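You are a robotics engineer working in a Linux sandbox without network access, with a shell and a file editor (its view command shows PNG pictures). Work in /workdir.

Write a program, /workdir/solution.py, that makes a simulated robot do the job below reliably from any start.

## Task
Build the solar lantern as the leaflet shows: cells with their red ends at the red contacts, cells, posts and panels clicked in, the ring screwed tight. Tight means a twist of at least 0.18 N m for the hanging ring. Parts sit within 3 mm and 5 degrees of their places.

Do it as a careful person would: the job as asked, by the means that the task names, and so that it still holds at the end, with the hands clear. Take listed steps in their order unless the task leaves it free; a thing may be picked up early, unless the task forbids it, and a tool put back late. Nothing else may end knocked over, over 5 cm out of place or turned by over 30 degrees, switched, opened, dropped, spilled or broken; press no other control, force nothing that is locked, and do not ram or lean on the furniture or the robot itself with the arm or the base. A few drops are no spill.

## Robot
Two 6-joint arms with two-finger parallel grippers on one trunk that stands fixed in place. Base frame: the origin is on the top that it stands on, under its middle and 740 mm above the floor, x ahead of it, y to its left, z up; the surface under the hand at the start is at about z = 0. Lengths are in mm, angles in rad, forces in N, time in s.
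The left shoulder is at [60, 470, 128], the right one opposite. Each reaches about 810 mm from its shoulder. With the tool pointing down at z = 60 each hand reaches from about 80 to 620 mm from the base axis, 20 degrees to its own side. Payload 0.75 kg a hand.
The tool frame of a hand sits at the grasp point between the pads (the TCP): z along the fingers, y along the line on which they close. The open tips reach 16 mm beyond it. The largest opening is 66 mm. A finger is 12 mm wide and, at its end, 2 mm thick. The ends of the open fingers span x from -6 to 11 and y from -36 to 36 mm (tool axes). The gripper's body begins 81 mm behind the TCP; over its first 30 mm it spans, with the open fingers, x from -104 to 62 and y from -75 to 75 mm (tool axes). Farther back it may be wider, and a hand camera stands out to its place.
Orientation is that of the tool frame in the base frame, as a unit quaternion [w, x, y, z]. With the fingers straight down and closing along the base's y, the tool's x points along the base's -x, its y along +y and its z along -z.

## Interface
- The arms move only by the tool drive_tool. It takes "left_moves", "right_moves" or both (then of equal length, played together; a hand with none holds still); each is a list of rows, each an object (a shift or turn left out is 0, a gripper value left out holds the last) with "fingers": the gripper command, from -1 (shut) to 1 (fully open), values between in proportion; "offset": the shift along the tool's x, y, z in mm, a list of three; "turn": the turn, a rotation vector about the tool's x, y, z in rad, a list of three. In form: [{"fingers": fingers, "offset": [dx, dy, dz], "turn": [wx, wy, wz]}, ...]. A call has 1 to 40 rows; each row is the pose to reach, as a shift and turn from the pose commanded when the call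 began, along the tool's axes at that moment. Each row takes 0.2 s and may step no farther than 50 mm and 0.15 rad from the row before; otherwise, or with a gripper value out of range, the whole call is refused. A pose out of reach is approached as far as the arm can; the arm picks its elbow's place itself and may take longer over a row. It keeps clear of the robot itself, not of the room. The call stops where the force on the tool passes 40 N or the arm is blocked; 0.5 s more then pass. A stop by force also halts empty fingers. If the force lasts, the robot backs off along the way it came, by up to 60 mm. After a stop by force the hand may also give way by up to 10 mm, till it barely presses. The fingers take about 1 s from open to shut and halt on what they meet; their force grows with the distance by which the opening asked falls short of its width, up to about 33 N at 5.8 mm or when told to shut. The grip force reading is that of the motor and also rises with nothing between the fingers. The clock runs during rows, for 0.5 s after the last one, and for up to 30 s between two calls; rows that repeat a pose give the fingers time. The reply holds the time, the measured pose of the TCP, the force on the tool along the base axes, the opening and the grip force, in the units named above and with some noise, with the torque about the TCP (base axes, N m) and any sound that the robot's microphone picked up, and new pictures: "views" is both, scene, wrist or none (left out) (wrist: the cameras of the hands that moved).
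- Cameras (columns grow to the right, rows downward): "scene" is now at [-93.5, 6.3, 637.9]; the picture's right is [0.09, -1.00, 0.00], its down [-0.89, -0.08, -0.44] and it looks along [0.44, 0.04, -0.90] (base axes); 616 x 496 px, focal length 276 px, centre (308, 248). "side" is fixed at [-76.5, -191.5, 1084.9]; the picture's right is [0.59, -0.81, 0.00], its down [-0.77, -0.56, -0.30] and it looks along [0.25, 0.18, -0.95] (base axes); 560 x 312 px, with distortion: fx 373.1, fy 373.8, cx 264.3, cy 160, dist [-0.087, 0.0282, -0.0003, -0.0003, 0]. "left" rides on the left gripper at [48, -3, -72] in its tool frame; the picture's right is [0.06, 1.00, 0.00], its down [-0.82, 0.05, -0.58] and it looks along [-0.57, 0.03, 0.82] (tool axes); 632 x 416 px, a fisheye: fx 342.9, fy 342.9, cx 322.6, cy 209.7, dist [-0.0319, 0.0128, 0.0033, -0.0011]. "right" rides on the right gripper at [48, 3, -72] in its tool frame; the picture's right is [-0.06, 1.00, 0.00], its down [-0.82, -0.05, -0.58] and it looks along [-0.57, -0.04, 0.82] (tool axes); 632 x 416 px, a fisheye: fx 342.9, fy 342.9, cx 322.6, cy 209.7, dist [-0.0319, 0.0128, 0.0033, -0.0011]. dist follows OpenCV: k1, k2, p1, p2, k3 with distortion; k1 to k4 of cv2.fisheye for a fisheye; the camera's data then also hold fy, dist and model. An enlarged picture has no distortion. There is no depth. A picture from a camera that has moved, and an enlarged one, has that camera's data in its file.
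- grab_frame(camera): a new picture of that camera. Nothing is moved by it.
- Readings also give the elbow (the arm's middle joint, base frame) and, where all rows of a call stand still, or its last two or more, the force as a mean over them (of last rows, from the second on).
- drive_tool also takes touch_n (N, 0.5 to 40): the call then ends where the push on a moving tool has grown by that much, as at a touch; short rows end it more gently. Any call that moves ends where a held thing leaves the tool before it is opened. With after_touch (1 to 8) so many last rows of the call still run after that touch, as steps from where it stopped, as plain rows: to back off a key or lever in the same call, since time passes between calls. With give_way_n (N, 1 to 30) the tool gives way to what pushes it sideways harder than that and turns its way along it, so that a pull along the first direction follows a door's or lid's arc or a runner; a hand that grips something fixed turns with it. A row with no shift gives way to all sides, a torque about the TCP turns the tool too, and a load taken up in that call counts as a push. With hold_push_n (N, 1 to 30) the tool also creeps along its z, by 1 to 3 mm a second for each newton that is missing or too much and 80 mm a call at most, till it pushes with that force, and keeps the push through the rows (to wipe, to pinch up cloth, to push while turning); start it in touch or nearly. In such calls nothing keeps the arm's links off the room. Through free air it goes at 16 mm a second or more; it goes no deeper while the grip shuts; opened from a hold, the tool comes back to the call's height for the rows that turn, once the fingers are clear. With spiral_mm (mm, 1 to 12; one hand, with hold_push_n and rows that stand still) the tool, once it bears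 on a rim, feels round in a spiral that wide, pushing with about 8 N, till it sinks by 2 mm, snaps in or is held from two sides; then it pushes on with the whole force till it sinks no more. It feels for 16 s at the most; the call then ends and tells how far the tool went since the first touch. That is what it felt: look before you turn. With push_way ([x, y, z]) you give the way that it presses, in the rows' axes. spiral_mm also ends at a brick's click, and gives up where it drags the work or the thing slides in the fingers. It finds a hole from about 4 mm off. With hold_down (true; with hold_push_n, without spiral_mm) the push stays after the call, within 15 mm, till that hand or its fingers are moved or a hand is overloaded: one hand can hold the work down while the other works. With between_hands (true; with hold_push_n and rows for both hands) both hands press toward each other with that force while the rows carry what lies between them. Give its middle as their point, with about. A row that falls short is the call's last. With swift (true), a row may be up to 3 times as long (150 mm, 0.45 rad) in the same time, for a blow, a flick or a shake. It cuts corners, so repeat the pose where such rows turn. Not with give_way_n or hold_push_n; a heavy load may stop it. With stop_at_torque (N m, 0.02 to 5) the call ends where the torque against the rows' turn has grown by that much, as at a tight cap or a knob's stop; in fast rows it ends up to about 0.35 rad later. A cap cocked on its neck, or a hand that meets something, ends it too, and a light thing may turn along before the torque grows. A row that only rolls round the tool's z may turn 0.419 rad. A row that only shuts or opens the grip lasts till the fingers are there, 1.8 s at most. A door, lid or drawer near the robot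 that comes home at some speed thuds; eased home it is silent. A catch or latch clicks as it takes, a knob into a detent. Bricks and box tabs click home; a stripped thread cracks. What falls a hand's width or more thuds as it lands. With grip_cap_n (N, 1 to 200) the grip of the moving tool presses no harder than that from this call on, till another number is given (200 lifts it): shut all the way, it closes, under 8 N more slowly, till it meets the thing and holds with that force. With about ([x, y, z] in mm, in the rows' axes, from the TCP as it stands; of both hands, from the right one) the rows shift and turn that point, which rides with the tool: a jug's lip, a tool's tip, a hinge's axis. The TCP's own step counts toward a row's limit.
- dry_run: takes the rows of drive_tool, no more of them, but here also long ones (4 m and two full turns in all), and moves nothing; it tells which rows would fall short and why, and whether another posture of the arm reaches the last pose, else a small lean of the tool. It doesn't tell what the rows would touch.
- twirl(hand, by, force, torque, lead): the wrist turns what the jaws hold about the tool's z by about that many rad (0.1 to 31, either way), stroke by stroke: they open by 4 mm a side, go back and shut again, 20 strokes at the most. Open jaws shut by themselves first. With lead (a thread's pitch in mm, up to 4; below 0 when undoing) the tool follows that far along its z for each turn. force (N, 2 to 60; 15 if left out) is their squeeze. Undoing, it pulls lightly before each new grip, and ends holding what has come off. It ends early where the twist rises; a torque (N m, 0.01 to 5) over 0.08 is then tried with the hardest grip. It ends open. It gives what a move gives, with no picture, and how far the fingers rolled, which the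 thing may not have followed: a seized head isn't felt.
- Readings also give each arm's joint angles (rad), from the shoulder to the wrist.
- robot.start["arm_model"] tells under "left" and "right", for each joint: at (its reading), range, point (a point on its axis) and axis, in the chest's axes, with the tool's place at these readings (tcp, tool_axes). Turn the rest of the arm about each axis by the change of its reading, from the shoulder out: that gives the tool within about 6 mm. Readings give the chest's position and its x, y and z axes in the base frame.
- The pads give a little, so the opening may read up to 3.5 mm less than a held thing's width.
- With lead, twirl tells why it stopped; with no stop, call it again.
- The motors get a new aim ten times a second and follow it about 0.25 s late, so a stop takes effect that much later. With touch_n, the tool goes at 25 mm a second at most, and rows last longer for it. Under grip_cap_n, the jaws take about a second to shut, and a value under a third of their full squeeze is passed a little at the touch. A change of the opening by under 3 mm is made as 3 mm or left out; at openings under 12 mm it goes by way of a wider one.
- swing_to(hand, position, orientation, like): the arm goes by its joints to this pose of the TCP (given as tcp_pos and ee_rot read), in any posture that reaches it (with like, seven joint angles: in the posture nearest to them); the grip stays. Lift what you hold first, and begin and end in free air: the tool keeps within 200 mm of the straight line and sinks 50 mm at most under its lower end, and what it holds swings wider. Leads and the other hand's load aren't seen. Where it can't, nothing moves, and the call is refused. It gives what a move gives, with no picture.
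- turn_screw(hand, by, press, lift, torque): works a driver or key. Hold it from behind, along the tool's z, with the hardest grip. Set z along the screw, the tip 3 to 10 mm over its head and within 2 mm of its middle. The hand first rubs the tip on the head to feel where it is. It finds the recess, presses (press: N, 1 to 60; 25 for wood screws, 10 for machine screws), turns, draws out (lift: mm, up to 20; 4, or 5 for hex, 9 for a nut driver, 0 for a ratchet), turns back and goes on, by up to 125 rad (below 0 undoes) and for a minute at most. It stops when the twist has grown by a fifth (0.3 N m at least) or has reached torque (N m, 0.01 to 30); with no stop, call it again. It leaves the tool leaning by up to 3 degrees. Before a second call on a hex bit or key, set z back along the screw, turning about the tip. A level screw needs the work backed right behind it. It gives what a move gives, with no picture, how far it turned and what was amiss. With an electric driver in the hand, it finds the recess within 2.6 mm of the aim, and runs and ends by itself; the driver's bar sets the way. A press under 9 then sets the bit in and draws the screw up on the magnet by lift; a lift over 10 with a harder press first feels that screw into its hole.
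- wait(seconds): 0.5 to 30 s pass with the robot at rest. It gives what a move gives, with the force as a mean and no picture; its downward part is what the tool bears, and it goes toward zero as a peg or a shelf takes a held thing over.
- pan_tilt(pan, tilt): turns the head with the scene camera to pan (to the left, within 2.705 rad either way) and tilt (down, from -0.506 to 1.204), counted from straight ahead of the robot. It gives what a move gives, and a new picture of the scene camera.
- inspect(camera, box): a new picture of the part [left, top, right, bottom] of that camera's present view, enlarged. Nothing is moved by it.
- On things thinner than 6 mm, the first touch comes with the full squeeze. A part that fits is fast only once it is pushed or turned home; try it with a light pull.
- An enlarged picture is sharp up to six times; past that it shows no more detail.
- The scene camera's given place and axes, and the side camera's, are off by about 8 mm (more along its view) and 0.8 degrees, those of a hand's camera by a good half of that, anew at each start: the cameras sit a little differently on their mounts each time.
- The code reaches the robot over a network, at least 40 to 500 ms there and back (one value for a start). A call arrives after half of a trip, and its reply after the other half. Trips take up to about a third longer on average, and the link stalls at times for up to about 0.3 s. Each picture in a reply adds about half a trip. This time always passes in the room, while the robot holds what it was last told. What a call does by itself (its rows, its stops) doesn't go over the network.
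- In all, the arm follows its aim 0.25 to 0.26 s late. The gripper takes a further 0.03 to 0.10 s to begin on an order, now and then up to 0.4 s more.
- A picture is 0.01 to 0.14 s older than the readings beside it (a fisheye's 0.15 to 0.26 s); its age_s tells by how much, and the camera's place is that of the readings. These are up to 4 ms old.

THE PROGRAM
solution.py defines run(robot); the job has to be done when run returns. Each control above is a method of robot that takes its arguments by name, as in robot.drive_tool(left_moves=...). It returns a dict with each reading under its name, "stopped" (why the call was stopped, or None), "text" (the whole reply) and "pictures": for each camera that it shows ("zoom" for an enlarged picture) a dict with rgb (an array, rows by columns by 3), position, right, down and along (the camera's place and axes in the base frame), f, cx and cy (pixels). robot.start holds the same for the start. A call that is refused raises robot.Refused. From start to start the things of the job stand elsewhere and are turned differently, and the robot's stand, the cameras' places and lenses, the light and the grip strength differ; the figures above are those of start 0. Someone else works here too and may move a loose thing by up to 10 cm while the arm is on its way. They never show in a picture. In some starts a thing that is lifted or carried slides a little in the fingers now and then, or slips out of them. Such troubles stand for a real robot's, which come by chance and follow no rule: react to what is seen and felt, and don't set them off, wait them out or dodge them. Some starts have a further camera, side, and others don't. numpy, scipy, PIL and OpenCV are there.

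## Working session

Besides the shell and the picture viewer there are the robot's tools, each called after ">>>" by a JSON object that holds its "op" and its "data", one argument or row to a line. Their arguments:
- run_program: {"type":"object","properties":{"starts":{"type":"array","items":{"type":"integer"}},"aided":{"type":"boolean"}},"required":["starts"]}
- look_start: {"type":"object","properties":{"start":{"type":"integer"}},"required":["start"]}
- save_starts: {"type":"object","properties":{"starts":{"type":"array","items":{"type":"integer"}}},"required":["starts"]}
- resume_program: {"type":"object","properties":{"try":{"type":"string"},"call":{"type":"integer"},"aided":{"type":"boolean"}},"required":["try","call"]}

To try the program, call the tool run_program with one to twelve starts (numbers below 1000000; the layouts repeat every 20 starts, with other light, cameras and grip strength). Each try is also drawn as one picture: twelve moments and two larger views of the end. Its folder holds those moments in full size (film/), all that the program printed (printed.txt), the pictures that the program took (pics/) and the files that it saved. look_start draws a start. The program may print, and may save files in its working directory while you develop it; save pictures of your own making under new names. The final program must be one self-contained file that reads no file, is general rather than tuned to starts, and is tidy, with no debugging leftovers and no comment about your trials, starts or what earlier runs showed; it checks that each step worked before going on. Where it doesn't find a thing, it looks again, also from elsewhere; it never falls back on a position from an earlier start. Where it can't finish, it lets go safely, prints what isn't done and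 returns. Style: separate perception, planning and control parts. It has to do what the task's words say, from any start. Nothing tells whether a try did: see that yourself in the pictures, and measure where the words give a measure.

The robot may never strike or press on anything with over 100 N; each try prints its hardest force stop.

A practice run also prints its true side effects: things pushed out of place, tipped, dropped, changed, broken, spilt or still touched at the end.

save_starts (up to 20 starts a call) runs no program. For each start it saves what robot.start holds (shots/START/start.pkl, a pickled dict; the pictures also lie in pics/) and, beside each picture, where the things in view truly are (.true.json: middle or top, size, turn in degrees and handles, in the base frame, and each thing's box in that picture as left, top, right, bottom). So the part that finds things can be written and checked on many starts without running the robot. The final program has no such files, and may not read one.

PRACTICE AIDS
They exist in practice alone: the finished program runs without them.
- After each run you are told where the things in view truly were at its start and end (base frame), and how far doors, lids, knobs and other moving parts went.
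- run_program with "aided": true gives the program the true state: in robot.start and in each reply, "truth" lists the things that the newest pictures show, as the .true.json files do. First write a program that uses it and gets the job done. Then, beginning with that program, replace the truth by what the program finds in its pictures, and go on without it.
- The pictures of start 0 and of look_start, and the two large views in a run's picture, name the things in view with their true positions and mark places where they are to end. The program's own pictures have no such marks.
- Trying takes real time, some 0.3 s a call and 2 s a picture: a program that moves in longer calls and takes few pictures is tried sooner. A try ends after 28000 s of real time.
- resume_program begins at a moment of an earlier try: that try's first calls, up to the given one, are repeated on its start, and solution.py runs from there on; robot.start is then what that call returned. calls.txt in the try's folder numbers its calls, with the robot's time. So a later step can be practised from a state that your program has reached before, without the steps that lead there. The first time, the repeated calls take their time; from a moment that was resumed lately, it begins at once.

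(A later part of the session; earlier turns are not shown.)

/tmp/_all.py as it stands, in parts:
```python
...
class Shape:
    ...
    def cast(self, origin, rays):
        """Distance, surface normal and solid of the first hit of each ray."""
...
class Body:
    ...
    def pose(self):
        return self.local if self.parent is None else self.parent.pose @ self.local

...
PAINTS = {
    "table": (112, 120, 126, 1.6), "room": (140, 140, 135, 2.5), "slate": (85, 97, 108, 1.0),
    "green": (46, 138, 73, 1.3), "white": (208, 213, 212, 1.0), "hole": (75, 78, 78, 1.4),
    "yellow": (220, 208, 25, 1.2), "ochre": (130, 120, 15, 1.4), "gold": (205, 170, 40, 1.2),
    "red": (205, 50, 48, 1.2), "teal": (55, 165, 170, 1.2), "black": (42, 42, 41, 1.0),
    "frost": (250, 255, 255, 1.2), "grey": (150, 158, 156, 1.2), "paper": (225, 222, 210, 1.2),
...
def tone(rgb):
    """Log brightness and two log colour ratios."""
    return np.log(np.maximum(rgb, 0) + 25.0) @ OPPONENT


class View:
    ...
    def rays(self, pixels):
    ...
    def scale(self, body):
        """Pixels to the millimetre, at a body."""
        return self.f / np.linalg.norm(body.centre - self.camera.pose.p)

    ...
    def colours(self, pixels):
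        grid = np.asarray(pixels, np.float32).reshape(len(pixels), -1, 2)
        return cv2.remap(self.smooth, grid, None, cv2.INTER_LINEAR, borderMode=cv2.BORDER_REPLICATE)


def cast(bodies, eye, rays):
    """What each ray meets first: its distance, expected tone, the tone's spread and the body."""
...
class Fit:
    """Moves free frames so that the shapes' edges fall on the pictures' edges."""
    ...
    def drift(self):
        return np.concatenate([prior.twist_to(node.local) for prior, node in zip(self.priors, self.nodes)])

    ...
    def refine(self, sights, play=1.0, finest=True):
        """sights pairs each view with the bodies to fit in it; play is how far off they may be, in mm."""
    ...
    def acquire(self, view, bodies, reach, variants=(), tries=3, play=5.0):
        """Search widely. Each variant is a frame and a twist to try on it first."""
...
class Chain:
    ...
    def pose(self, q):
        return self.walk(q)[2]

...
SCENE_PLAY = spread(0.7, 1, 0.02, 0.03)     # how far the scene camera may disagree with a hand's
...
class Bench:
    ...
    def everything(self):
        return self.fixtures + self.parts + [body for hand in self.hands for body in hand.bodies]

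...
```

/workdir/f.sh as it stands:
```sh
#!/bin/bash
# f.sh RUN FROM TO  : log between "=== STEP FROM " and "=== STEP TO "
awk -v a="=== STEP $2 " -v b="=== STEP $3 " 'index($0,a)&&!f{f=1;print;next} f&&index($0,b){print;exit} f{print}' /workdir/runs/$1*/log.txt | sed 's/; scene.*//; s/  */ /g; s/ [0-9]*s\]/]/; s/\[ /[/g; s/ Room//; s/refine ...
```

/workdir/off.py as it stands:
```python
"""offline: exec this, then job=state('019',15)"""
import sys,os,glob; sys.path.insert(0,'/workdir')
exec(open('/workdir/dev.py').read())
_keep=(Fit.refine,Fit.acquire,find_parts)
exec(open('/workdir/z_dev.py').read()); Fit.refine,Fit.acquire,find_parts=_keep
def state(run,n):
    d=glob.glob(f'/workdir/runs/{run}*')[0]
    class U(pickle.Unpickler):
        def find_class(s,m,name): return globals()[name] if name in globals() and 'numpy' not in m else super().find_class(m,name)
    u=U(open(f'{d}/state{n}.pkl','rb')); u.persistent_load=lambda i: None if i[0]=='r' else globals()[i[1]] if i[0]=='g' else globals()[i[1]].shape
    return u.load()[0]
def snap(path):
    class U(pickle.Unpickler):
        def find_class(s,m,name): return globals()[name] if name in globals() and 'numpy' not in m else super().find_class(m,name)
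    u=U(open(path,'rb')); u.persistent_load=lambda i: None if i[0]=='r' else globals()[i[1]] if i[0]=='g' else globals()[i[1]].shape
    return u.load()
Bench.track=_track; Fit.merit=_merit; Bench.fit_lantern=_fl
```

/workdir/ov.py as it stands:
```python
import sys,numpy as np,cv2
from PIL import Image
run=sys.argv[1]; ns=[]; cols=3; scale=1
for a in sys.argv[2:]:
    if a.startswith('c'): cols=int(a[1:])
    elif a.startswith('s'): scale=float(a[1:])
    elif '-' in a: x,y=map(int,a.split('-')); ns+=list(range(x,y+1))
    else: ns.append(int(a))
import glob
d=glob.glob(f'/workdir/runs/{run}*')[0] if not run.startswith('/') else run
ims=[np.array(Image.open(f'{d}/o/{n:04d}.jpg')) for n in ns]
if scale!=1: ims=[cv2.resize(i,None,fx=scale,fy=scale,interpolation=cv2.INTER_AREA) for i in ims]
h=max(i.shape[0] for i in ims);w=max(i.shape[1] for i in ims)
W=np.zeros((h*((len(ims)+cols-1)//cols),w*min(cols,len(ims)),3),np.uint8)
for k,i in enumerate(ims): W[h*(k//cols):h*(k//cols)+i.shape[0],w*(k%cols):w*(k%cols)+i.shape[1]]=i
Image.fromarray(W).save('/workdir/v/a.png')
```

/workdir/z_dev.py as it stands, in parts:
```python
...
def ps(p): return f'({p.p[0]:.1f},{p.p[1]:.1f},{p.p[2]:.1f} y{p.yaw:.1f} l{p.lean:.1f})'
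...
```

```bash
cd /workdir; cat src/d_find.py | sed -n '175,240p'; cat > t_a.py <<'EOF'
exec(open('/workdir/off.py').read())
bench,views,bodies,frame,near,far,reach=snap('runs/039_start49/k/0993_track_panel.pkl')[:7]
p=bodies[0]; print(ps(p.pose))
fit=Fit({frame:far,bench.scene.body:SCENE_PLAY},bench.everything()); fit.acquire(views[0],bodies,reach*views[0].scale(p),(),2); fit.refine([(v,bodies) for v in views],1.0)
print(ps(p.pose),fit.drift()*np.sqrt(fit.stiffness),p.pose.R[2])
EOF
python3 t_a.py
```

```text
    found = []
    for anchor in (patches[counts > 3] + 0.5) * 4 * SLIDE:
        for yaw in np.linspace(-period / 2, period / 2, int(period / step) + 1, endpoint=False):
            def lying_at(pixel):
                return Pose(view.on_level(pixel, middle[2])[0] - rot_z(yaw) @ middle, rot_z(yaw)) @ rest

            trial = Body(kind.shape, lying_at(anchor))
            for score, shift in Fit({trial: spread()}, []).shifts(view, [trial], 2 * SLIDE, 3)[1]:
                if np.abs(grid - (anchor + shift)).max(1).min() < 14:
                    found.append((score, lying_at(anchor + shift)))
    return found


def confirm(view, part, others, doubt=0.7):
    """Fit a part that lies within some millimetres of where it is placed; returns how well it matches."""
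    def refined(play):
        return Fit({part: standing(part, 10, doubt, 15)}, others).refine([(view, [part])], play)

    refined(6.0)
    if part.kind.period > 180:
        part.local = max([part.local, part.local @ flat(0, 0, 0, 180)], key=lambda pose: redness(view, part, pose))
    return refined(2.0).support()[0] * np.sqrt(filling(view, part, others))


def standing(part, across, height, yaw, lean=0.3):
    """How far a part that rests on something level may be from where it is believed to be."""
    level = spread(across, height, lean, yaw * (part.kind.period > 0)).reshape(2, 3)
    return np.sqrt(level ** 2 @ part.pose.R ** 2).ravel() + np.radians([0, 0, 0, part.kind.wobble, 0, 0])


def facing(views, body):
    """The view that shows a body nearest to its middle."""
    return min(views, key=lambda view: np.linalg.norm(view.project(body.centre) - [view.width / 2, view.height / 2]))


def overlap(a, b):
    return min(one.shape.clearance(one.pose.inv()(two.pose(two.shape.skin))).min() for one, two in ((a, b), (b, a))) < 2


def candidates(views, kind, rest, others, doubt, count):
    """The likeliest places of a kind of part that rests in a certain way, as (match, part)."""
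    places = [(score, pose, view) for view in views for score, pose in sweep(view, kind, rest, others)]
    tried = []
    for _, pose, view in sorted(places, key=lambda entry: -entry[0]):
        part = Part(kind, pose)
        if (len(tried) < count and view.inside(view.project(corners_of([part]))).mean() > 0.7
                and all(np.linalg.norm(part.centre - other.centre) > (20 if match > 0.55 else 4) for match, other in tried)):
            tried.append((confirm(view, part, others, doubt), part))
    return tried


def find_parts(views, kinds, others, doubt=0.7, toppled=False):
    """Look for one part for each entry of kinds; returns those that were found."""
    found, missing = [], list(kinds)
    for _ in range(2):
        tried = [entry for kind in dict.fromkeys(missing) for rest in [flat(0, 0, kind.rest)] + kind.falls * toppled
                 for entry in candidates(views, kind, rest, others + found, doubt, 4 + 2 * missing.count(kind))]
        for match, part in sorted(tried, key=lambda entry: -entry[0]):
            if match > part.kind.match and part.kind in missing and not any(overlap(part, other) for other in found):
                missing.remove(part.kind)
                found.append(part)
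    return found
(-29.3,-240.6,16.0 y89.8 l0.2)
(-27.0,-245.3,4.4 y90.4 l18.1) [-0.39 -0.19 -1.94 -6.   -0.04  0.05  0.51 -0.25 -0.2   0.05  0.17 -0.18] [ 0.   -0.31  0.95]
```

```bash
cd /workdir; for f in runs/0[2-3]*/log.txt; do grep -n "left the tool\|! slide the .* slipped\|! travel the .* slipped" $f | head -6 | while read l; do n=${l%%:*}; echo "$f $(echo $l | cut -d: -f2- | cut -c1-90) :: $(head -$n $f | grep '> install' | tail -1 | sed 's/.*install//' | cut -c1-22) :: $(head -$n $f | grep '< slide\|< travel' | tail -1 | sed 's/  */ /g'| cut -c1-60)"; done; done | grep -v "! slide\|! travel" | cut -c1-260; grep -h "slipped" runs/0[2-3]*/printed.txt | sort | uniq -c
```

```text
runs/024_start17/log.txt [769 1343s] CALL drive_tool stopped in row 6 (right hand): the held thing left the tool; t ::  roof (0.0,0.0,118.2 y :: [767 1339s] < slide (231.7,-212.0,39.1 y-119.7 l168.0) miss 
runs/024_start17/log.txt [769 1343s] ! take the arm was stopped: stopped in row 6 (right hand): the held thing left ::  roof (0.0,0.0,118.2 y :: [767 1339s] < slide (231.7,-212.0,39.1 y-119.7 l168.0) miss 
runs/024_start17/log.txt [769 1343s] ! fetch the arm was stopped: stopped in row 6 (right hand): the held thing lef ::  roof (0.0,0.0,118.2 y :: [767 1339s] < slide (231.7,-212.0,39.1 y-119.7 l168.0) miss 
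runs/024_start17/log.txt [769 1343s] ! install the arm was stopped: stopped in row 6 (right hand): the held thing l ::  roof (0.0,0.0,118.2 y :: [767 1339s] < slide (231.7,-212.0,39.1 y-119.7 l168.0) miss 
runs/026_start17/log.txt [239 543s] CALL drive_tool stopped in row 8 (left hand): the held thing left the tool; the ::  cell (0.0,-21.0,14.6  :: [237 538s] < slide (42.8,308.1,31.9 y95.5 l158.2) miss [0.08
runs/037_start35/log.txt [692 1085s] CALL drive_tool stopped in row 6 (right hand): the held thing left the tool; t ::  roof (0.0,0.0,118.2 y :: [690 1082s] < slide (230.9,-208.7,40.0 y-90.1 l168.3) miss [
runs/037_start35/log.txt [712 1120s] CALL drive_tool stopped in row 15 (right hand): the held thing left the tool;  ::  roof (0.0,0.0,118.2 y :: [708 1112s] < slide (229.6,-208.1,64.3 y-89.2 l168.3) miss [
runs/038_start47/log.txt [275 552s] CALL drive_tool stopped in row 6 (right hand): the held thing left the tool; th ::  LED column (0.0,0.0,5 :: [271 545s] < slide (252.5,-327.5,86.8 y-0.6 l168.5) miss [-0
runs/039_start49/log.txt [981 1650s] CALL drive_tool stopped in row 7 (right hand): the held thing left the tool; t ::  solar panel (0.0,31.0 :: [977 1643s] < slide (16.3,-229.0,58.7 y-90.1 l170.3) miss [ 
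      2 Step 14: the roof slipped out of the fingers.
      1 Step 16: the ring slipped out of the fingers.
      1 Step 17: the solar panel slipped out of the fingers.
      1 Step 2: the cell slipped out of the fingers.
      1 Step 4: the LED column slipped out of the fingers.
```

```bash
cd /workdir; ./f.sh 039_start43 15 16 | grep -v "^\S* *> \|! [gtfi][a-z]* the \|roll\|relax\|press" | head -48; echo; ./f.sh 039_start48 15 15r3 | grep "track\|STEP\|! check" | head; ./f.sh 039_start48 13 14 | grep "track\|STEP\|found" | head
```

```text
[694] === STEP 15 call 694 real 892 setbacks 0
[695] < travel (68.5,-313.3,101.7 y-90.9 l165.0) miss [-0.93 0.51 0.21][0.09 0.36 -0.01] F[-0.1 5.5 1. ] w47.1
[699] track ring [237, 238] 0.93/197 0.94/78 | 0.92/198 0.94/77 | 0.92/199 0.94/77 | 0.93/197 0.94/78 => -1.0 0.1 -0.4 |0.1 0.0 0.7
[699] < locate 1.03 
[701] < slide (68.3,-318.8,77.2 y-90.3 l165.0) miss [-0.65 0.57 0.17][-0.12 0.23 -0.09] F[0. 0.5 2.9] w19.5
[702] < slide (68.3,-324.0,57.8 y-90.3 l165.0) miss [-0.01 0.68 -0.52][0.25 -0.02 0.01] F[0.7 0.8 3.6] w19.5
[704] < slide (68.2,-323.5,82.1 y-90.3 l165.1) miss [0.12 -0.38 -0.66][-0.14 -0.06 -0.12] F[0.4 0.9 -4.2] w6.8
[707] track ring [239, 240] 0.92/118 0.99/39 | 0.91/142 0.99/39 | 0.89/138 0.99/40 | 0.89/137 0.99/38 => -0.0 0.0 -0.0 |-0.1 0.1 1.1
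[708] < travel (90.5,-73.3,59.7 y-93.3 l165.4) miss [-0.99 -0.15 0.31][0.05 -0.21 -0.06] F[-0.5 -7.1 0.7] w6.8 load(111.6,-110.1,8.4 y-2.2 l0.7)
[709] < slide (90.5,-73.3,52.7 y-93.3 l165.4) miss [-0.85 -0.8 -0.09][0.1 0.19 -0. ] F[-0.9 0.1 3.3] w6.8 load(112.1,-110.3,1.0 y-2.1 l0.8)
[710] < slide (90.5,-73.3,46.7 y-93.3 l165.4) miss [-0.76 -0.91 2.52][0.1 0.18 -0.01] F[-0.2 2.2 10.2] w6.8 load(112.1,-110.3,-2.4 y-2.2 l0.8)
[713] < slide (90.8,-64.9,88.1 y-93.3 l165.2) miss [-0.28 -0.05 0.03][0.05 0.01 0.03] F[-0.1 -0.3 -5.3] w15.8
[715] < travel (340.0,-423.0,240.0 y-170.5 l180.0) miss [-0.22 0.73 -0.34][0.05 0.32 0.18] F[4.9 1.9 2. ] w32.8
[716] < travel (89.2,-83.2,85.0 y85.5 l180.0) miss [-2.09 -0.96 -2.89][0.14 0.32 -0.52] F[0.2 -3.1 2.7] w27.8
[720] track ring [241, 242] 0.91/278 0.80/4 | 0.90/278 0.80/4 | 0.91/279 0.80/4 | 0.90/278 0.80/4 => -1.1 0.5 -0.2 |0.1 0.1 1.1
[720] < locate 1.18 
[722] < slide (88.7,-84.1,59.8 y86.6 l179.9) miss [3.6 0.39 -0.16][-0.07 -0.22 0.55] F[0.7 -2.6 2.5] w20.2
[723] < slide (88.7,-84.1,39.8 y86.6 l179.9) miss [0.37 0.15 1.16][0.06 -0.2 0.04] F[0.6 -1.1 1.4] w20.2
[725] < slide (88.4,-83.8,64.9 y86.6 l179.9) miss [-0.43 -0.63 2.07][-0.37 -0. -0.04] F[0.4 -5.8 -2.7] w3.6 load(116.7,-111.0,23.8 y178.8 l0.1)
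[728] track ring [243, 244] 0.87/100 0.00/0 | 0.89/149 0.00/0 | 0.90/132 0.00/0 | 0.90/148 1.00/1 WIDE => 1.2 0.1 -1.9 |-0.1 -3.1 0.8
[728] < fetch left 
[730] < travel (203.3,30.2,210.8 y-86.1 l176.9) miss [-0.28 0.29 -0.18][-0.16 0.2 -0.01] F[-3.5 9.3 -3.8] w3.6 load(0.0,-0.4,170.6 y5.4 l0.6)
[733] track ring [245, 246] 0.64/79 0.97/28 | 0.56/81 0.97/28 | 0.54/81 1.00/27 | 0.49/71 0.94/28 => -0.2 0.2 -0.7 |0.5 0.8 1.2
[736] R [247, 248] base 0.99/295, roof 0.72/299, seal 0.53/84, ring 0.69/93 ; base -0.6 -0.2 0.6 |0.2 -0.1 0.1
[737] < slide (202.6,30.3,210.8 y-84.6 l177.4) miss [0.25 -0.42 1.15][-0.17 -0.08 0.08] F[-2. 10.5 -4.1] w3.6 load(-0.3,0.1,173.0 y5.5 l0.9)
[738] < slide (202.6,30.3,210.8 y-84.6 l177.4) miss [-0.66 1.09 -0.02][0.25 0.16 -0.28] F[2.1 -4.2 3.4] w3.6 load(-2.1,-1.1,171.8 y5.1 l0.4)
[739] < slide (202.6,30.3,210.8 y-84.6 l177.4) miss [0.35 -0.92 0.76][0.04 -0.01 0.07] F[-2.6 10.2 -4.6] w3.6 load(0.0,0.1,172.6 y5.5 l0.6)
[740] < dip (203.2,28.5,199.8 y-84.6 l178.6) 7 miss [-0.28 0.09 9.78]  F[-0.9 4. -0.7] w3.6 load(-0.1,-0.2,170.6 y5.5 l0.3)
[743] R [249, 250] base 0.99/293, roof 0.69/289, seal 0.39/62, ring 0.82/21 ; base -0.1 0.2 0.6 |0.2 -0.1 0.0
[744] < dip (203.3,28.7,199.9 y-84.5 l178.6) 3.50 miss [-0.96 0.8 4.28]  F[-1.1 7.1 -2.6] w3.6 load(-0.7,-1.0,165.1 y5.5 l0.8)
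[745] < dip (203.3,28.7,199.9 y-84.5 l178.6) -4.50 miss [0.39 0.14 -3.98]  F[-3.1 8.3 -3.3] w3.6 load(-0.2,0.4,156.8 y5.5 l1.7)
[745] < enter True 
[746] < slide (203.3,28.7,190.1 y-84.5 l178.6) miss [0.2 1.28 4.74][-0.32 -0.18 -0.07] F[3. -9.3 7.2] w3.6 load(-1.1,0.3,155.7 y5.4 l0.3)
[749] R [251, 252] base 0.99/190, roof 0.71/295, seal 0.58/87, ring 0.88/15 ; base -1.7 -0.4 0.7 |0.0 0.2 -0.2
[750] < lower True 
[750] < insert (0.0,-0.0,154.0 y5.4 l0.7) 
[865] ! screw the ring slipped out of the fingers
[865] === STEP 15r1 call 865
[866] < travel (340.0,423.0,240.0 y170.5 l180.0) miss [0.86 -2.63 -1.52][0.04 0.01 -0.48] F[5.9 -3. 3. ] w0.0
[867] track deck [253] 0.74/417 | 0.74/421 | 0.74/417 => 1.6 8.5 -0.1 |-0.0 0.0 -2.4
[870] confirm solar panel 0.94
[870] confirm solar panel 0.90
[870] confirm ring 0.00
[870] found 0 of 1 [254, 255, 256] 
[871] confirm ring 0.59
[871] confirm ring 0.59
[871] confirm ring 0.59
[871] confirm ring 0.59

[758] === STEP 15 call 758 real 1030 setbacks 0
[763] track ring [257, 258] 0.95/207 0.87/63 => -0.8 -0.1 0.4 |-0.0 -0.0 0.0
[771] track ring [259, 260] 0.88/93 0.97/40 | 0.88/127 0.97/40 | 0.88/124 0.94/38 | 0.88/127 0.97/40 WIDE => -0.3 0.0 -0.5 |-0.6 -0.1 -0.4
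[784] track ring [261, 262] 0.90/236 1.00/1 | 0.90/290 1.00/1 | 0.90/233 1.00/1 | 0.90/236 1.00/1 => -0.3 0.6 -0.6 |-0.1 0.1 -0.5
[792] track ring [263, 264] 0.89/124 0.00/0 | 0.86/160 0.00/0 | 0.87/162 0.00/0 | 0.87/161 0.00/0 => 1.2 0.2 -1.3 |-0.6 -1.4 -0.2
[797] track ring [265, 266] 0.31/40 0.87/13 | 0.30/51 0.85/11 | 0.26/43 0.93/14 | 0.30/50 0.87/13 => -0.6 -0.2 -1.1 |0.5 -1.5 -0.7
[797] ! check_grip the ring is not seen in the fingers
[797] === STEP 15r1 call 797
[798] track deck [267] 0.72/454 | 0.72/453 | 0.72/454 => -1.0 0.4 -0.0 |-0.0 0.0 0.0
[798] === STEP 15 call 798 real 1086 setbacks 1
[665] === STEP 13 call 665 real 904 setbacks 0
[671] track roof [223, 224] 0.29/153 0.14/46 | 0.32/165 0.11/36 | 0.16/76 0.16/52 | 0.14/77 0.12/39 => 0.8 -8.8 0.3 |-0.1 -0.0 -0.0
[671] === STEP 13r1 call 671
[673] track deck [225] 0.78/710 | 0.78/716 | 0.78/715 => -0.0 -1.0 0.1 |0.1 -0.2 0.1
[676] found 1 of 1 [226, 227, 228] roof(157.9,-212.8,7.2 y-90.0 l0.3)
[676] === STEP 13 call 676 real 923 setbacks 1
[681] track roof [229, 230] 0.91/272 0.85/265 | 0.91/270 0.85/265 | 0.91/272 0.85/265 | 0.91/272 0.85/266 => 0.9 0.5 0.9 |-0.3 -0.1 0.1
[689] track roof [231, 232] 0.78/168 0.80/226 | 0.77/166 0.79/222 | 0.78/169 0.81/230 | 0.77/167 0.78/221 => -0.3 -0.0 -0.7 |0.0 -0.4 -0.1
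[693] track roof [233, 234] 0.63/136 0.68/144 | 0.66/139 0.66/144 | 0.61/125 0.68/144 | 0.63/135 0.68/146 => 0.1 -0.1 -0.1 |-0.0 0.0 -0.1
[708] track roof [239, 240] 0.64/132 0.81/163 | 0.66/132 0.79/155 | 0.65/128 0.79/156 | 0.64/132 0.81/163 => 0.3 -0.1 0.1 |0.2 -0.1 -0.1
```

```bash
cd /workdir; python3 ov.py 039_start48 263 265 266 c3 s0.7; grep -n "track ring" runs/039_start48/log.txt | sed 's/  */ /g' | cut -c1-170 | tail -8; grep -h "track ring" runs/03[89]*/log.txt | awk '{print $7}' | cut -d/ -f1 | sort -n | head -20 | tr '\n' ' '
```

```text
848:[784 1244s] track ring [261, 262] 0.90/236 1.00/1 | 0.90/290 1.00/1 | 0.90/233 1.00/1 | 0.90/236 1.00/1 => -0.3 0.6 -0.6 |-0.1 0.1 -0.5
854:[792 1255s] track ring [263, 264] 0.89/124 0.00/0 | 0.86/160 0.00/0 | 0.87/162 0.00/0 | 0.87/161 0.00/0 => 1.2 0.2 -1.3 |-0.6 -1.4 -0.2
861:[797 1270s] track ring [265, 266] 0.31/40 0.87/13 | 0.30/51 0.85/11 | 0.26/43 0.93/14 | 0.30/50 0.87/13 => -0.6 -0.2 -1.1 |0.5 -1.5 -0.7
879:[802 1280s] track ring [268, 269] 0.27/35 0.81/13 | 0.29/50 0.87/13 | 0.24/39 0.87/13 | 0.25/42 0.88/15 => -0.9 -0.2 -1.3 |0.5 -0.9 -0.6
898:[808 1300s] track ring [271, 272] 0.25/31 0.93/14 | 0.26/41 1.00/14 | 0.26/43 1.00/13 | 0.25/41 1.00/13 => -0.9 -0.2 -1.4 |0.6 -2.6 -0.7
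934:[826 1346s] track ring [277, 278] 0.93/300 1.00/6 | 0.93/297 1.00/5 | 0.93/299 1.00/6 | 0.92/299 1.00/6 => -2.5 0.4 -0.6 |-0.3 0.1 0.8
940:[834 1357s] track ring [279, 280] 0.89/134 1.00/3 | 0.90/178 1.00/3 | 0.90/176 1.00/3 | 0.89/177 1.00/3 => 0.3 -0.0 -1.2 |0.0 -0.4 0.1
947:[839 1372s] track ring [281, 282] 0.34/46 0.83/15 | 0.37/67 0.84/16 | 0.30/51 0.94/17 | 0.31/57 0.83/15 WIDE => -1.2 -0.1 -0.4 |-0.3 2.9 1.5
0.25 0.27 0.31 0.34 0.41 0.45 0.52 0.57 0.58 0.62 0.64 0.71 0.72 0.72 0.73 0.75 0.75 0.76 0.83 0.83 
```

View /workdir/v/a.png

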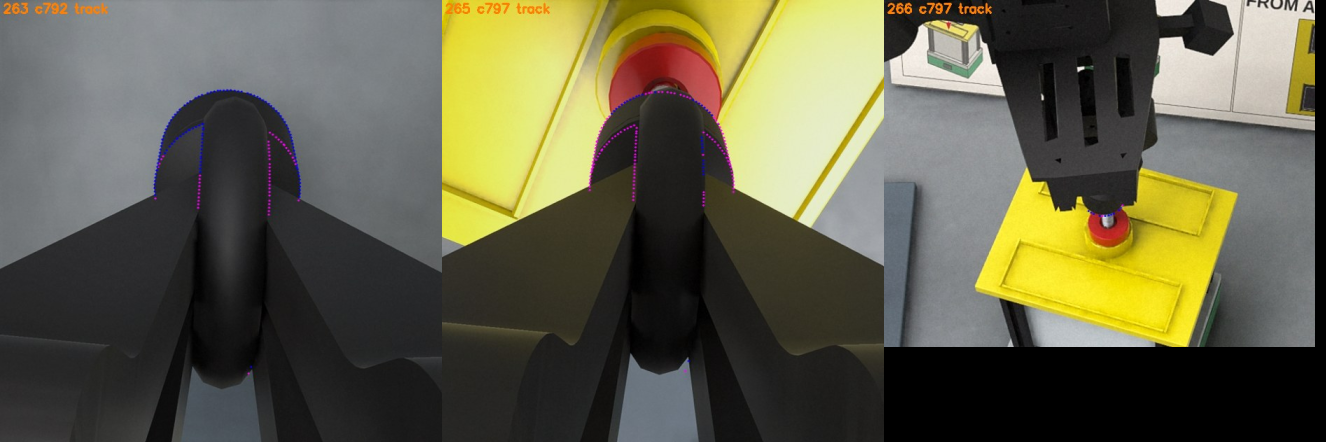

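```bash
cd /workdir; cat > t_col.py <<'EOF'
exec(open('/workdir/off.py').read())
import collections
D=collections.defaultdict(list)
files=sorted(glob.glob('runs/03[89]*/k/*_sight.pkl'))
for f in files[::2]:
    bench,sights,play,free=snap(f)[:4]
    others=bench.everything()
    for v,bs in sights:
        g=np.stack(np.meshgrid(np.arange(4,v.width-4,9),np.arange(4,v.height-4,9)),-1).reshape(-1,2)
        rs=[cast(others,v.camera.pose.p,v.rays(g+d)) for d in ([0,0],[9,0],[-9,0],[0,9],[0,-9])]
        ok=np.all([np.abs(r[1]-rs[0][1]).max(1)<0.02 for r in rs],0)
        seen=tone(v.colours(g)[:,0]); want=rs[0][1]
        for name,p in PAINTS.items():
            t=tone(np.array(p[:3],float)); m=ok&(rs[0][2]==p[3])&(np.abs(want-t).max(1)<0.02)
            if m.sum()>12: D[name,'scene' if v.camera is bench.scene.body else 'hand'].append(np.median(seen[m]-want[m],0))
for k in sorted(D):
    a=np.array(D[k]); print(k,len(a),'p5',np.percentile(a,5,0),'p50',np.percentile(a,50,0),'p95',np.percentile(a,95,0))
EOF
timeout 550 python3 t_col.py
```

```text
('black', 'hand') 24 p5 [-0.54 -0.06 -0.03] p50 [-0.16 -0.    0.02] p95 [1.17 0.   0.07]
('black', 'scene') 106 p5 [ 0.02 -0.   -0.02] p50 [ 0.18  0.   -0.01] p95 [0.34 0.02 0.01]
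('green', 'hand') 21 p5 [-0.34  0.04  0.02] p50 [-0.08  0.59  0.03] p95 [0.15 0.79 0.06]
('green', 'scene') 23 p5 [-0.38 -0.03 -0.  ] p50 [-0.32  0.23  0.01] p95 [-0.27  0.41  0.04]
('grey', 'hand') 16 p5 [-0.7   0.   -0.03] p50 [-0.29  0.01  0.  ] p95 [0.01 0.03 0.04]
('groove', 'hand') 15 p5 [-0.08 -0.01 -0.  ] p50 [ 0.1 -0.  -0. ] p95 [0.15 0.   0.  ]
('hole', 'hand') 39 p5 [-1.04 -0.51 -1.96] p50 [-0.66 -0.15 -0.07] p95 [0.08 0.14 0.03]
('mirror', 'hand') 30 p5 [-1.2  -0.01 -0.01] p50 [-0.32 -0.    0.02] p95 [-0.03  0.01  0.04]
('mirror', 'scene') 35 p5 [-0.51 -0.01 -0.01] p50 [-0.01 -0.   -0.01] p95 [0.08 0.01 0.01]
('red', 'hand') 19 p5 [-0.49 -1.33 -0.17] p50 [-0.19 -0.16  0.05] p95 [0.02 0.06 0.28]
('room', 'hand') 7 p5 [-0.46 -0.   -0.28] p50 [-0.22  0.02 -0.04] p95 [0.34 0.17 0.01]
('solar', 'hand') 13 p5 [-0.13 -0.08 -0.16] p50 [ 0.02 -0.07 -0.12] p95 [ 0.45 -0.06 -0.1 ]
('solar', 'scene') 13 p5 [-0.03 -0.04 -0.11] p50 [ 0.09 -0.02 -0.09] p95 [ 0.12 -0.   -0.06]
('table', 'hand') 106 p5 [-0.19  0.   -0.06] p50 [ 0.02  0.03 -0.04] p95 [0.18 0.04 0.01]
('table', 'scene') 115 p5 [ 0.01  0.03 -0.06] p50 [ 0.08  0.03 -0.05] p95 [ 0.14  0.04 -0.05]
('teal', 'hand') 20 p5 [-0.55  0.27 -0.31] p50 [-0.03  0.43 -0.21] p95 [ 0.13  0.55 -0.13]
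('white', 'hand') 68 p5 [-0.95 -0.01 -0.04] p50 [-0.1   0.    0.01] p95 [0.05 0.01 0.02]
('white', 'scene') 66 p5 [-0.29 -0.02 -0.01] p50 [0.   0.   0.01] p95 [0.07 0.02 0.02]
('yellow', 'hand') 43 p5 [-0.31 -0.06  0.2 ] p50 [0.16 0.01 0.62] p95 [0.38 0.03 1.2 ]
('yellow', 'scene') 39 p5 [-0.2  -0.13 -0.35] p50 [0.08 0.   0.31] p95 [0.26 0.04 0.7 ]
```

```bash
cd /workdir && wc -l src/*.py && cat src/h_job.py
```

```text
   223 src/a_geom.py
   225 src/b_kit.py
   383 src/c_track.py
   236 src/d_find.py
   417 src/e_kin.py
   219 src/f_arm.py
   284 src/g_bench.py
   397 src/h_job.py
  2384 total


# ---------------------------------------------------------------- the job

PATIENCE = 8            # setbacks in a row before the job is given up
TIGHT = 0.29            # N m more than it takes to run the ring down
SEAL_SPRING = 0.25      # N m per rad, once the ring bears on the seal
FIRMEST = 33.0          # N, short of the force at which the arm stops itself
PROBES = [np.zeros(3)] * 2 + [rot_z(a) @ [r, 0, 0] for r in (0.8, 1.5) for a in (0, 180, 90, -90)]


class Builder:
    """Takes the leaflet's steps in turn, and picks up the thread after a setback."""

    def __init__(self, bench):
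        self.bench = bench
        self.done = self.setbacks = self.probes = 0
        self.unheard = 0    # clicks that are still owed after all pressing
        self.twists = []

    def build(self):
        while self.done < len(STEPS) and self.setbacks < PATIENCE:
            try:
                if self.setbacks:
                    self.recover()
                if not self.bench.home:
                    self.bench.prepare(self.setbacks)
                self.install(*STEPS[self.done])
                self.done, self.setbacks, self.probes = self.done + 1, 0, 0
            except Setback as setback:
                print(f"Step {self.done + 1}: {setback}.")
                self.setbacks += 1

    def finish(self):
        """Set down whatever is still held, and clear the hands."""
        for hand in self.bench.hands:
            for action in (self.put_away, self.withdraw, self.bench.park):
                with contextlib.suppress(Setback):
                    action(hand)

    def recover(self):
        bench = self.bench
        for hand in bench.hands:
            part = hand.load
            if part and part.kind in PANES:
                if self.setbacks % 2:
                    self.square_up(hand)
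            elif part and (part is bench.base or self.setbacks % 3 == 0):
                self.put_away(hand)
            if not hand.load:
                self.withdraw(hand)
                bench.park(hand)
            elif self.setbacks > 1 or part.kind in PANES:
                with contextlib.suppress(Setback):
                    self.draw_out(hand)
                    bench.park(hand)
        if bench.home:
            bench.find_lantern()
            if not any(hand.load for hand in bench.hands):
                bench.survey()
                bench.check_seat(*STEPS[self.done])

    def withdraw(self, hand):
        """Back an empty hand away from whatever it is close to."""
        arm = self.bench.arms[hand]
        if not hand.load and self.bench.room(hand).clearance(hand.pieces(hand.tool.pose)) < 12:
            arm.jaws(hand.width + 6)
            with contextlib.suppress(Setback):
                arm.slide(backed(hand.tool.pose, 30))

    def put_away(self, hand):
        """Set a held part down on the bare work top."""
        bench, part = self.bench, hand.load
        if part is bench.base:
            self.set_down(hand, flat(*part.pose.p[:2], BASE.rest, part.pose.yaw))
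        elif part:
            self.carry(hand, self.resting_place(hand))

    def resting_place(self, hand):
        self.draw_out(hand)
        place = plan_rest(hand, self.bench.room(hand), self.bench.spots(hand.load))
        if not place:
            raise Setback(f"there is no room to set the {hand.load.kind.name} down")
        return place

    def square_up(self, hand):
        """Stand a held pane on the work top and ease the grip, so that it settles upright between the fingers."""
        arm, pane = self.bench.arms[hand], hand.load
        hand.pinch.local = PINCH
        place = self.resting_place(hand)
        arm.travel(self.bench.room(hand), place.raised(30) @ hand.grip)
        arm.slide(place.raised(3) @ hand.grip, 5.0, free=False)
        arm.jaws(pane.kind.width + 5)
        arm.settle(place @ hand.grip, FINGERTIP)
        arm.jaws(0)
        pane.place(flat(*pane.pose.p[:2], 0, pane.pose.yaw))
        arm.slide(hand.tool.pose.raised(15))

    def install(self, kind, seat):
        bench = self.bench
        part = bench.seated(kind, seat)
        if not part:
            hand = next((hand for hand in bench.hands if hand.load), None) or self.fetch(kind, seat)
            part = hand.load
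            self.fasten(hand, self.insert(hand, seat))
        elif kind is RING and not self.tight():
            self.fasten(self.regrip(part), part.local)
        self.secure(part)

    def stand_lantern(self):
        """Set the lantern where both hands reach it with ease."""
        bench, base = self.bench, self.bench.base
        stand = plan_stand(base, bench.home, bench.surroundings(base) + bench.trays)
        if gap(stand, base.pose)[0] < 12 or bench.lantern([ROOF]):
            return
        hand = min(bench.hands, key=lambda hand: np.linalg.norm(hand.foot - base.pose.p))
        grasp = plan_grasp(hand, Room([b for b in bench.fixtures + bench.parts if b is not base]), base, BASE.grips, stand, 0)
        if grasp:
            self.grasp(base, grasp)
            arm = bench.arms[hand]
            arm.slide(hand.tool.pose.raised(9), free=False)
            arm.slide(stand.raised(9) @ hand.grip, 6.0, free=False)
            self.set_down(hand, stand)
            views = [bench.look(hand, corners_of([base])), bench.scene.view(corners_of([base]))]
            bench.fit_lantern([(view, bench.lantern()) for view in views], 6.0, {})

    def fetch(self, kind, seat):
        """Take up a part, in a grip that serves to fit it. Returns the hand."""
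        bench = self.bench
        self.stand_lantern()
        if not bench.loose(kind):
            bench.search(kind)
        part = min(bench.loose(kind), key=lambda part: abs(part.pose.p[1]))
        room, place = Room(bench.surroundings(part)), bench.base.pose @ seat
        grasp = plan_fitting(bench.hands, room, part, place)
        if not grasp:
            detour = plan_detour(bench.hands, room, part, place, bench.spots(part))
            if detour:
                self.take(part, detour)
                self.carry(detour.hand, detour.put)
                grasp = plan_fitting(bench.hands, room, part, place)
        if not grasp:
            raise Setback(f"there is no way to take the {kind.name} to its seat")
        self.take(part, grasp)
        return grasp.hand

    def regrip(self, part):
        """Take hold of a part where it sits. Returns the hand."""
        bench = self.bench
        grasp = plan_fitting(bench.hands, Room(bench.surroundings(part)), part, part.pose)
        if not grasp:
            raise Setback(f"there is no way to take hold of the {part.kind.name}")
        self.grasp(part, grasp)
        return grasp.hand

    def grasp(self, part, grasp):
        bench, hand, kind = self.bench, grasp.hand, part.kind
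        arm = bench.arms[hand]
        bench.make_way(hand)
        part.local = part.local @ grasp.take
        for _ in range(3):
            arm.travel(bench.room(hand), backed(part.pose @ grasp.grip, 45))
            arm.jaws(WIDEST)
            if bench.locate(hand, part) < 10:
                break
        if ease(hand, Room(bench.surroundings(part)), taking(kind, part.pose @ grasp.grip), 2.0) < 0:
            raise Setback(f"the {kind.name} can't be taken as planned")
        arm.jaws(kind.width + 12)
        goal = part.pose @ grasp.grip
        arm.slide(backed(goal, 20))
        arm.settle(goal, FINGERTIP)
        grip = grasp.grip.nudged(goal.twist_to(hand.tool.pose) * [1, 0, 1, 0, 1, 0])
        if not max(kind.width - 5, 0.5) < arm.jaws(0) < kind.width + 2:
            raise Setback(f"the grip missed the {kind.name}")
        hand.load, hand.pinch.local = part, PINCH
        part.parent, part.local = hand.pinch, PINCH.inv() @ grip.inv()

    def take(self, part, grasp):
        self.grasp(part, grasp)
        for pose in way_out(grasp.hand, part):
            self.bench.arms[grasp.hand].slide(pose)
        self.draw_out(grasp.hand)
        if part.kind not in PANES:
            self.bench.check_grip(grasp.hand)

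    def draw_out(self, hand):
        """Lift a held part straight up till it is clear of everything, as far as the arm reaches."""
        lifts = [hand.tool.pose.raised(rise) for rise in range(headroom(self.bench.room(hand), hand.load), 0, -5)]
        highest = next(filter(hand.reaches, lifts), None)
        if highest:
            self.bench.arms[hand].slide(highest, free=False)

    def carry(self, hand, place):
        self.bench.arms[hand].travel(self.bench.room(hand), place.raised(10) @ hand.grip)
        self.set_down(hand, place)

    def set_down(self, hand, place):
        arm = self.bench.arms[hand]
        arm.slide(place.raised(3) @ hand.grip, free=False)
        arm.slide(place.raised(-3) @ hand.grip, free=False)
        arm.relax()
        pose = hand.load.pose
        self.let_go(hand, None, flat(*pose.p[:2], place.p[2], pose.yaw))

    def let_go(self, hand, parent, local):
        arm, part = self.bench.arms[hand], hand.load
        arm.jaws(part.kind.width + (SLACK if part.kind.width > 10 else 8))
        hand.load, part.parent, part.local = None, parent, local
        arm.slide(backed(hand.tool.pose, 40))
        arm.jaws(part.kind.width + 25)

    def insert(self, hand, seat):
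        """Bring the held part down into its seat. Returns the seat, turned as the part lies in it."""
        bench, kind = self.bench, hand.load.kind
        self.draw_out(hand)
        place = plan_approach(hand, bench.room(hand), bench.base.pose @ seat)
        if not place:
            raise Setback(f"the {kind.name} can't be fitted as it is held")
        seat = bench.base.pose.inv() @ place
        bench.arms[hand].travel(bench.room(hand), self.over(hand, seat, kind.entry + kind.hover))
        if not any(self.enter(hand, seat) for _ in range(3)):
            raise Setback(f"the {kind.name} doesn't enter")
        if not any(self.lower(hand, seat) for _ in range(3)):
            raise Setback(f"the {kind.name} doesn't go home")
        return seat

    def over(self, hand, seat, height):
        """The tool's pose that holds its part so high over a seat."""
        return (self.bench.base.pose @ seat).raised(height) @ hand.grip

    def height(self, hand, seat):
        """How high the held part is over a seat."""
        return hand.load.pose.p[2] - (self.bench.base.pose @ seat).p[2]

    def size_up(self, hand, seat):
        """From over its seat, see how the part lies in the fingers and where the lantern stands."""
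        bench, kind = self.bench, hand.load.kind
        if kind in PANES:
            # Beside the lantern, the pane's lower end shows against the bare work top.
            arm, room, outward = bench.arms[hand], bench.room(hand), bench.base.pose.R @ seat.p * [1, 1, 0]
            beside = [hand.tool.pose.shifted(way) for way in (32 * unit(outward), -2 * outward - 40 * unit(outward))]
            route = next(filter(None, (plan_route(hand, room, pose) for pose in beside)), None)
            if route:
                arm.go(route)
            bench.check_pane(hand)
            arm.travel(room, self.over(hand, seat, kind.entry + kind.hover))
        else:
            bench.check_grip(hand)
        bench.sight(hand, 3.0, grip_too=kind not in PANES)

    def enter(self, hand, seat):
        """Aim the held part just over where it meets the lantern, and dip it. Returns whether it went in."""
        bench, kind = self.bench, hand.load.kind
        arm, probe = bench.arms[hand], PROBES[self.probes % len(PROBES)]

        def aim():
            return self.over(hand, seat, kind.entry).shifted(probe), hand.grip.inv().p

        def entered():
            return kind is PANEL or kind.entry - self.height(hand, seat) > (3.9 if kind in ON_THE_ROD else 2.8)

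        self.size_up(hand, seat)
        for _ in range(3):
            arm.hover(*aim(), 11)
            arm.dip(*aim(), 7)
            if bench.sight(hand, 1.0) < 2.5:
                break
        arm.dip(*aim(), 3.5)
        self.probes += 1
        for depth in (4.5, 7):
            arm.dip(*aim(), -depth)
            if entered():
                return True
        if kind in ON_THE_ROD:
            arm.stir(hand.grip.inv().p, 2.2)
            if entered():
                return True
        arm.slide(hand.tool.pose.raised(kind.entry + kind.hover - self.height(hand, seat)), free=False)
        return False

    def lower(self, hand, seat):
        """Take a part that has entered down to its seat. Returns whether it got there."""
        arm, kind = self.bench.arms[hand], hand.load.kind
        # A pane is let go just short of its seat, since pushing it there would lever the posts.
        last = 4 if kind in PANES else -3
        stages = [kind.entry - depth for depth in (12, 35, 70) if 20 < kind.entry - depth < self.height(hand, seat)]
        for height in stages + [10] * (kind.entry > 15):
            arm.slide(self.over(hand, seat, height), free=False)
            if self.height(hand, seat) > height + 6:
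                raise Setback(f"the {kind.name} sticks")
        if kind in (DECK, ROOF):
            self.bench.check_grip(hand)
            self.bench.sight(hand, 1.5)
        arm.slide(self.over(hand, seat, last), free=False)
        self.bench.sight(hand, 1.5)
        arm.relax()
        return self.height(hand, seat) < kind.proud

    def fasten(self, hand, seat):
        """Click or screw the held part in, as it needs, and let go of it."""
        bench, part = self.bench, hand.load
        try:
            if part.kind is RING:
                self.screw(hand)
            elif part.kind in (CELL, POST) and bench.link.clicks <= self.clicks_due():
                self.press_home(hand, hand.grip.inv().p, part.kind.click)
        finally:
            if hand.load:
                pose = bench.base.pose.inv() @ part.pose
                self.let_go(hand, bench.base, flat(0, 0, pose.p[2], pose.yaw) if part.kind is RING else seat)

    def clicks_due(self):
        return sum(part.kind.click > 0 for part in self.bench.lantern()) - self.unheard

    def press_home(self, hand, point, hardest):
        """Press ever harder till a click is heard."""
        arm, link = self.bench.arms[hand], self.bench.link
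        start, snaps, drift = hand.tool.pose(point), link.snaps, np.zeros(2)
        for force in np.arange(6, hardest + 1, 4):
            felt = arm.press(force, point, -1.5 * drift)
            drift = (hand.tool.pose(point) - start)[:2]
            if link.snaps > snaps or felt > FIRMEST or np.linalg.norm(drift) > 4:
                break
        arm.relax()

    def secure(self, latest):
        """If a click is owed, press on the fits till it is heard; the part that was put in last comes first."""
        bench, link = self.bench, self.bench.link
        fits = [part for part in bench.lantern() if part is latest and part.kind.click or part.kind is POST]
        for part in sorted(fits, key=lambda part: np.linalg.norm(part.centre - latest.centre)) * 2:
            if link.clicks < self.clicks_due():
                self.push(part)
        if link.clicks < self.clicks_due() and latest.kind.click and self.setbacks < 4:
            latest.attach(None)
            raise Setback(f"the {latest.kind.name} doesn't click")
        self.unheard += self.clicks_due() - link.clicks

    def push(self, part):
        """Press on a part, or on what covers it, with the shut fingertips."""
        bench = self.bench
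        above = part.centre * [1, 1, 0] + [0, 0, 300]
        point = above - [0, 0, min(cast(bench.lantern(), above + [dx, 0, 0], np.array([[0, 0, -1.0]]))[0][0] for dx in (0, 2))]
        for hand in sorted(bench.hands, key=lambda hand: np.linalg.norm(hand.tool.pose.p - point)):
            arm = bench.arms[hand]
            bench.make_way(hand)
            arm.jaws(0)
            pose = plan_push(hand, bench.room(hand), point)
            if pose:
                arm.travel(bench.room(hand), pose.raised(20))
                arm.settle(pose.raised(5), FINGERTIP)
                arm.slide(pose.raised(-2), free=False)
                if bench.link.clicks < self.clicks_due():
                    self.press_home(hand, FINGERTIP, part.kind.click)
                arm.slide(hand.tool.pose.raised(25))
                return

    def rise(self):
        """By how much the ring's twist has grown over what it takes to run it down."""
        return self.twists[-1] - np.median(self.twists) if self.twists else 0.0

    def tight(self):
        return self.rise() > TIGHT

    def screw(self, hand):
        """Run the ring down, half a turn to a stroke, and tighten it while pressing the lantern to the work top."""
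        arm, point = self.bench.arms[hand], hand.grip.inv().p
        turned = bearing = pressed = 0.0
        while not self.tight():
            if turned > 9 * 2 * np.pi or bearing > 2.4:
                raise Setback("the ring doesn't get tight")
            if arm.roll_left() < 0.1:
                arm.relax()
                arm.jaws(50)
                arm.roll(-np.pi)
                arm.jaws(0)
                pressed = 0.0
            force = 12 + 4 * min(self.setbacks, 3) if self.rise() > 0.08 else 4
            if force > pressed:
                arm.press(force, point)
                pressed = force
            step = min(arm.roll_left(), np.clip((TIGHT + 0.02 - self.rise()) / SEAL_SPRING, 0.1, 0.8))
            self.twists.append(arm.roll(step, pause=5))
            turned, bearing = turned + step, (bearing + step) * (self.rise() > 0.12)
        arm.relax()


def run(robot):
    builder = Builder(Bench(robot))
    builder.build()
    builder.finish()
    undone = [kind.name for kind, _ in STEPS[builder.done:]]
    if undone:
        print("Not done: " + ", ".join(undone) + ".")
    if builder.unheard > 0:
        print(f"{builder.unheard} of the click fits did not take.")
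    if not undone and builder.unheard <= 0:
        print("The lantern is built.")
```

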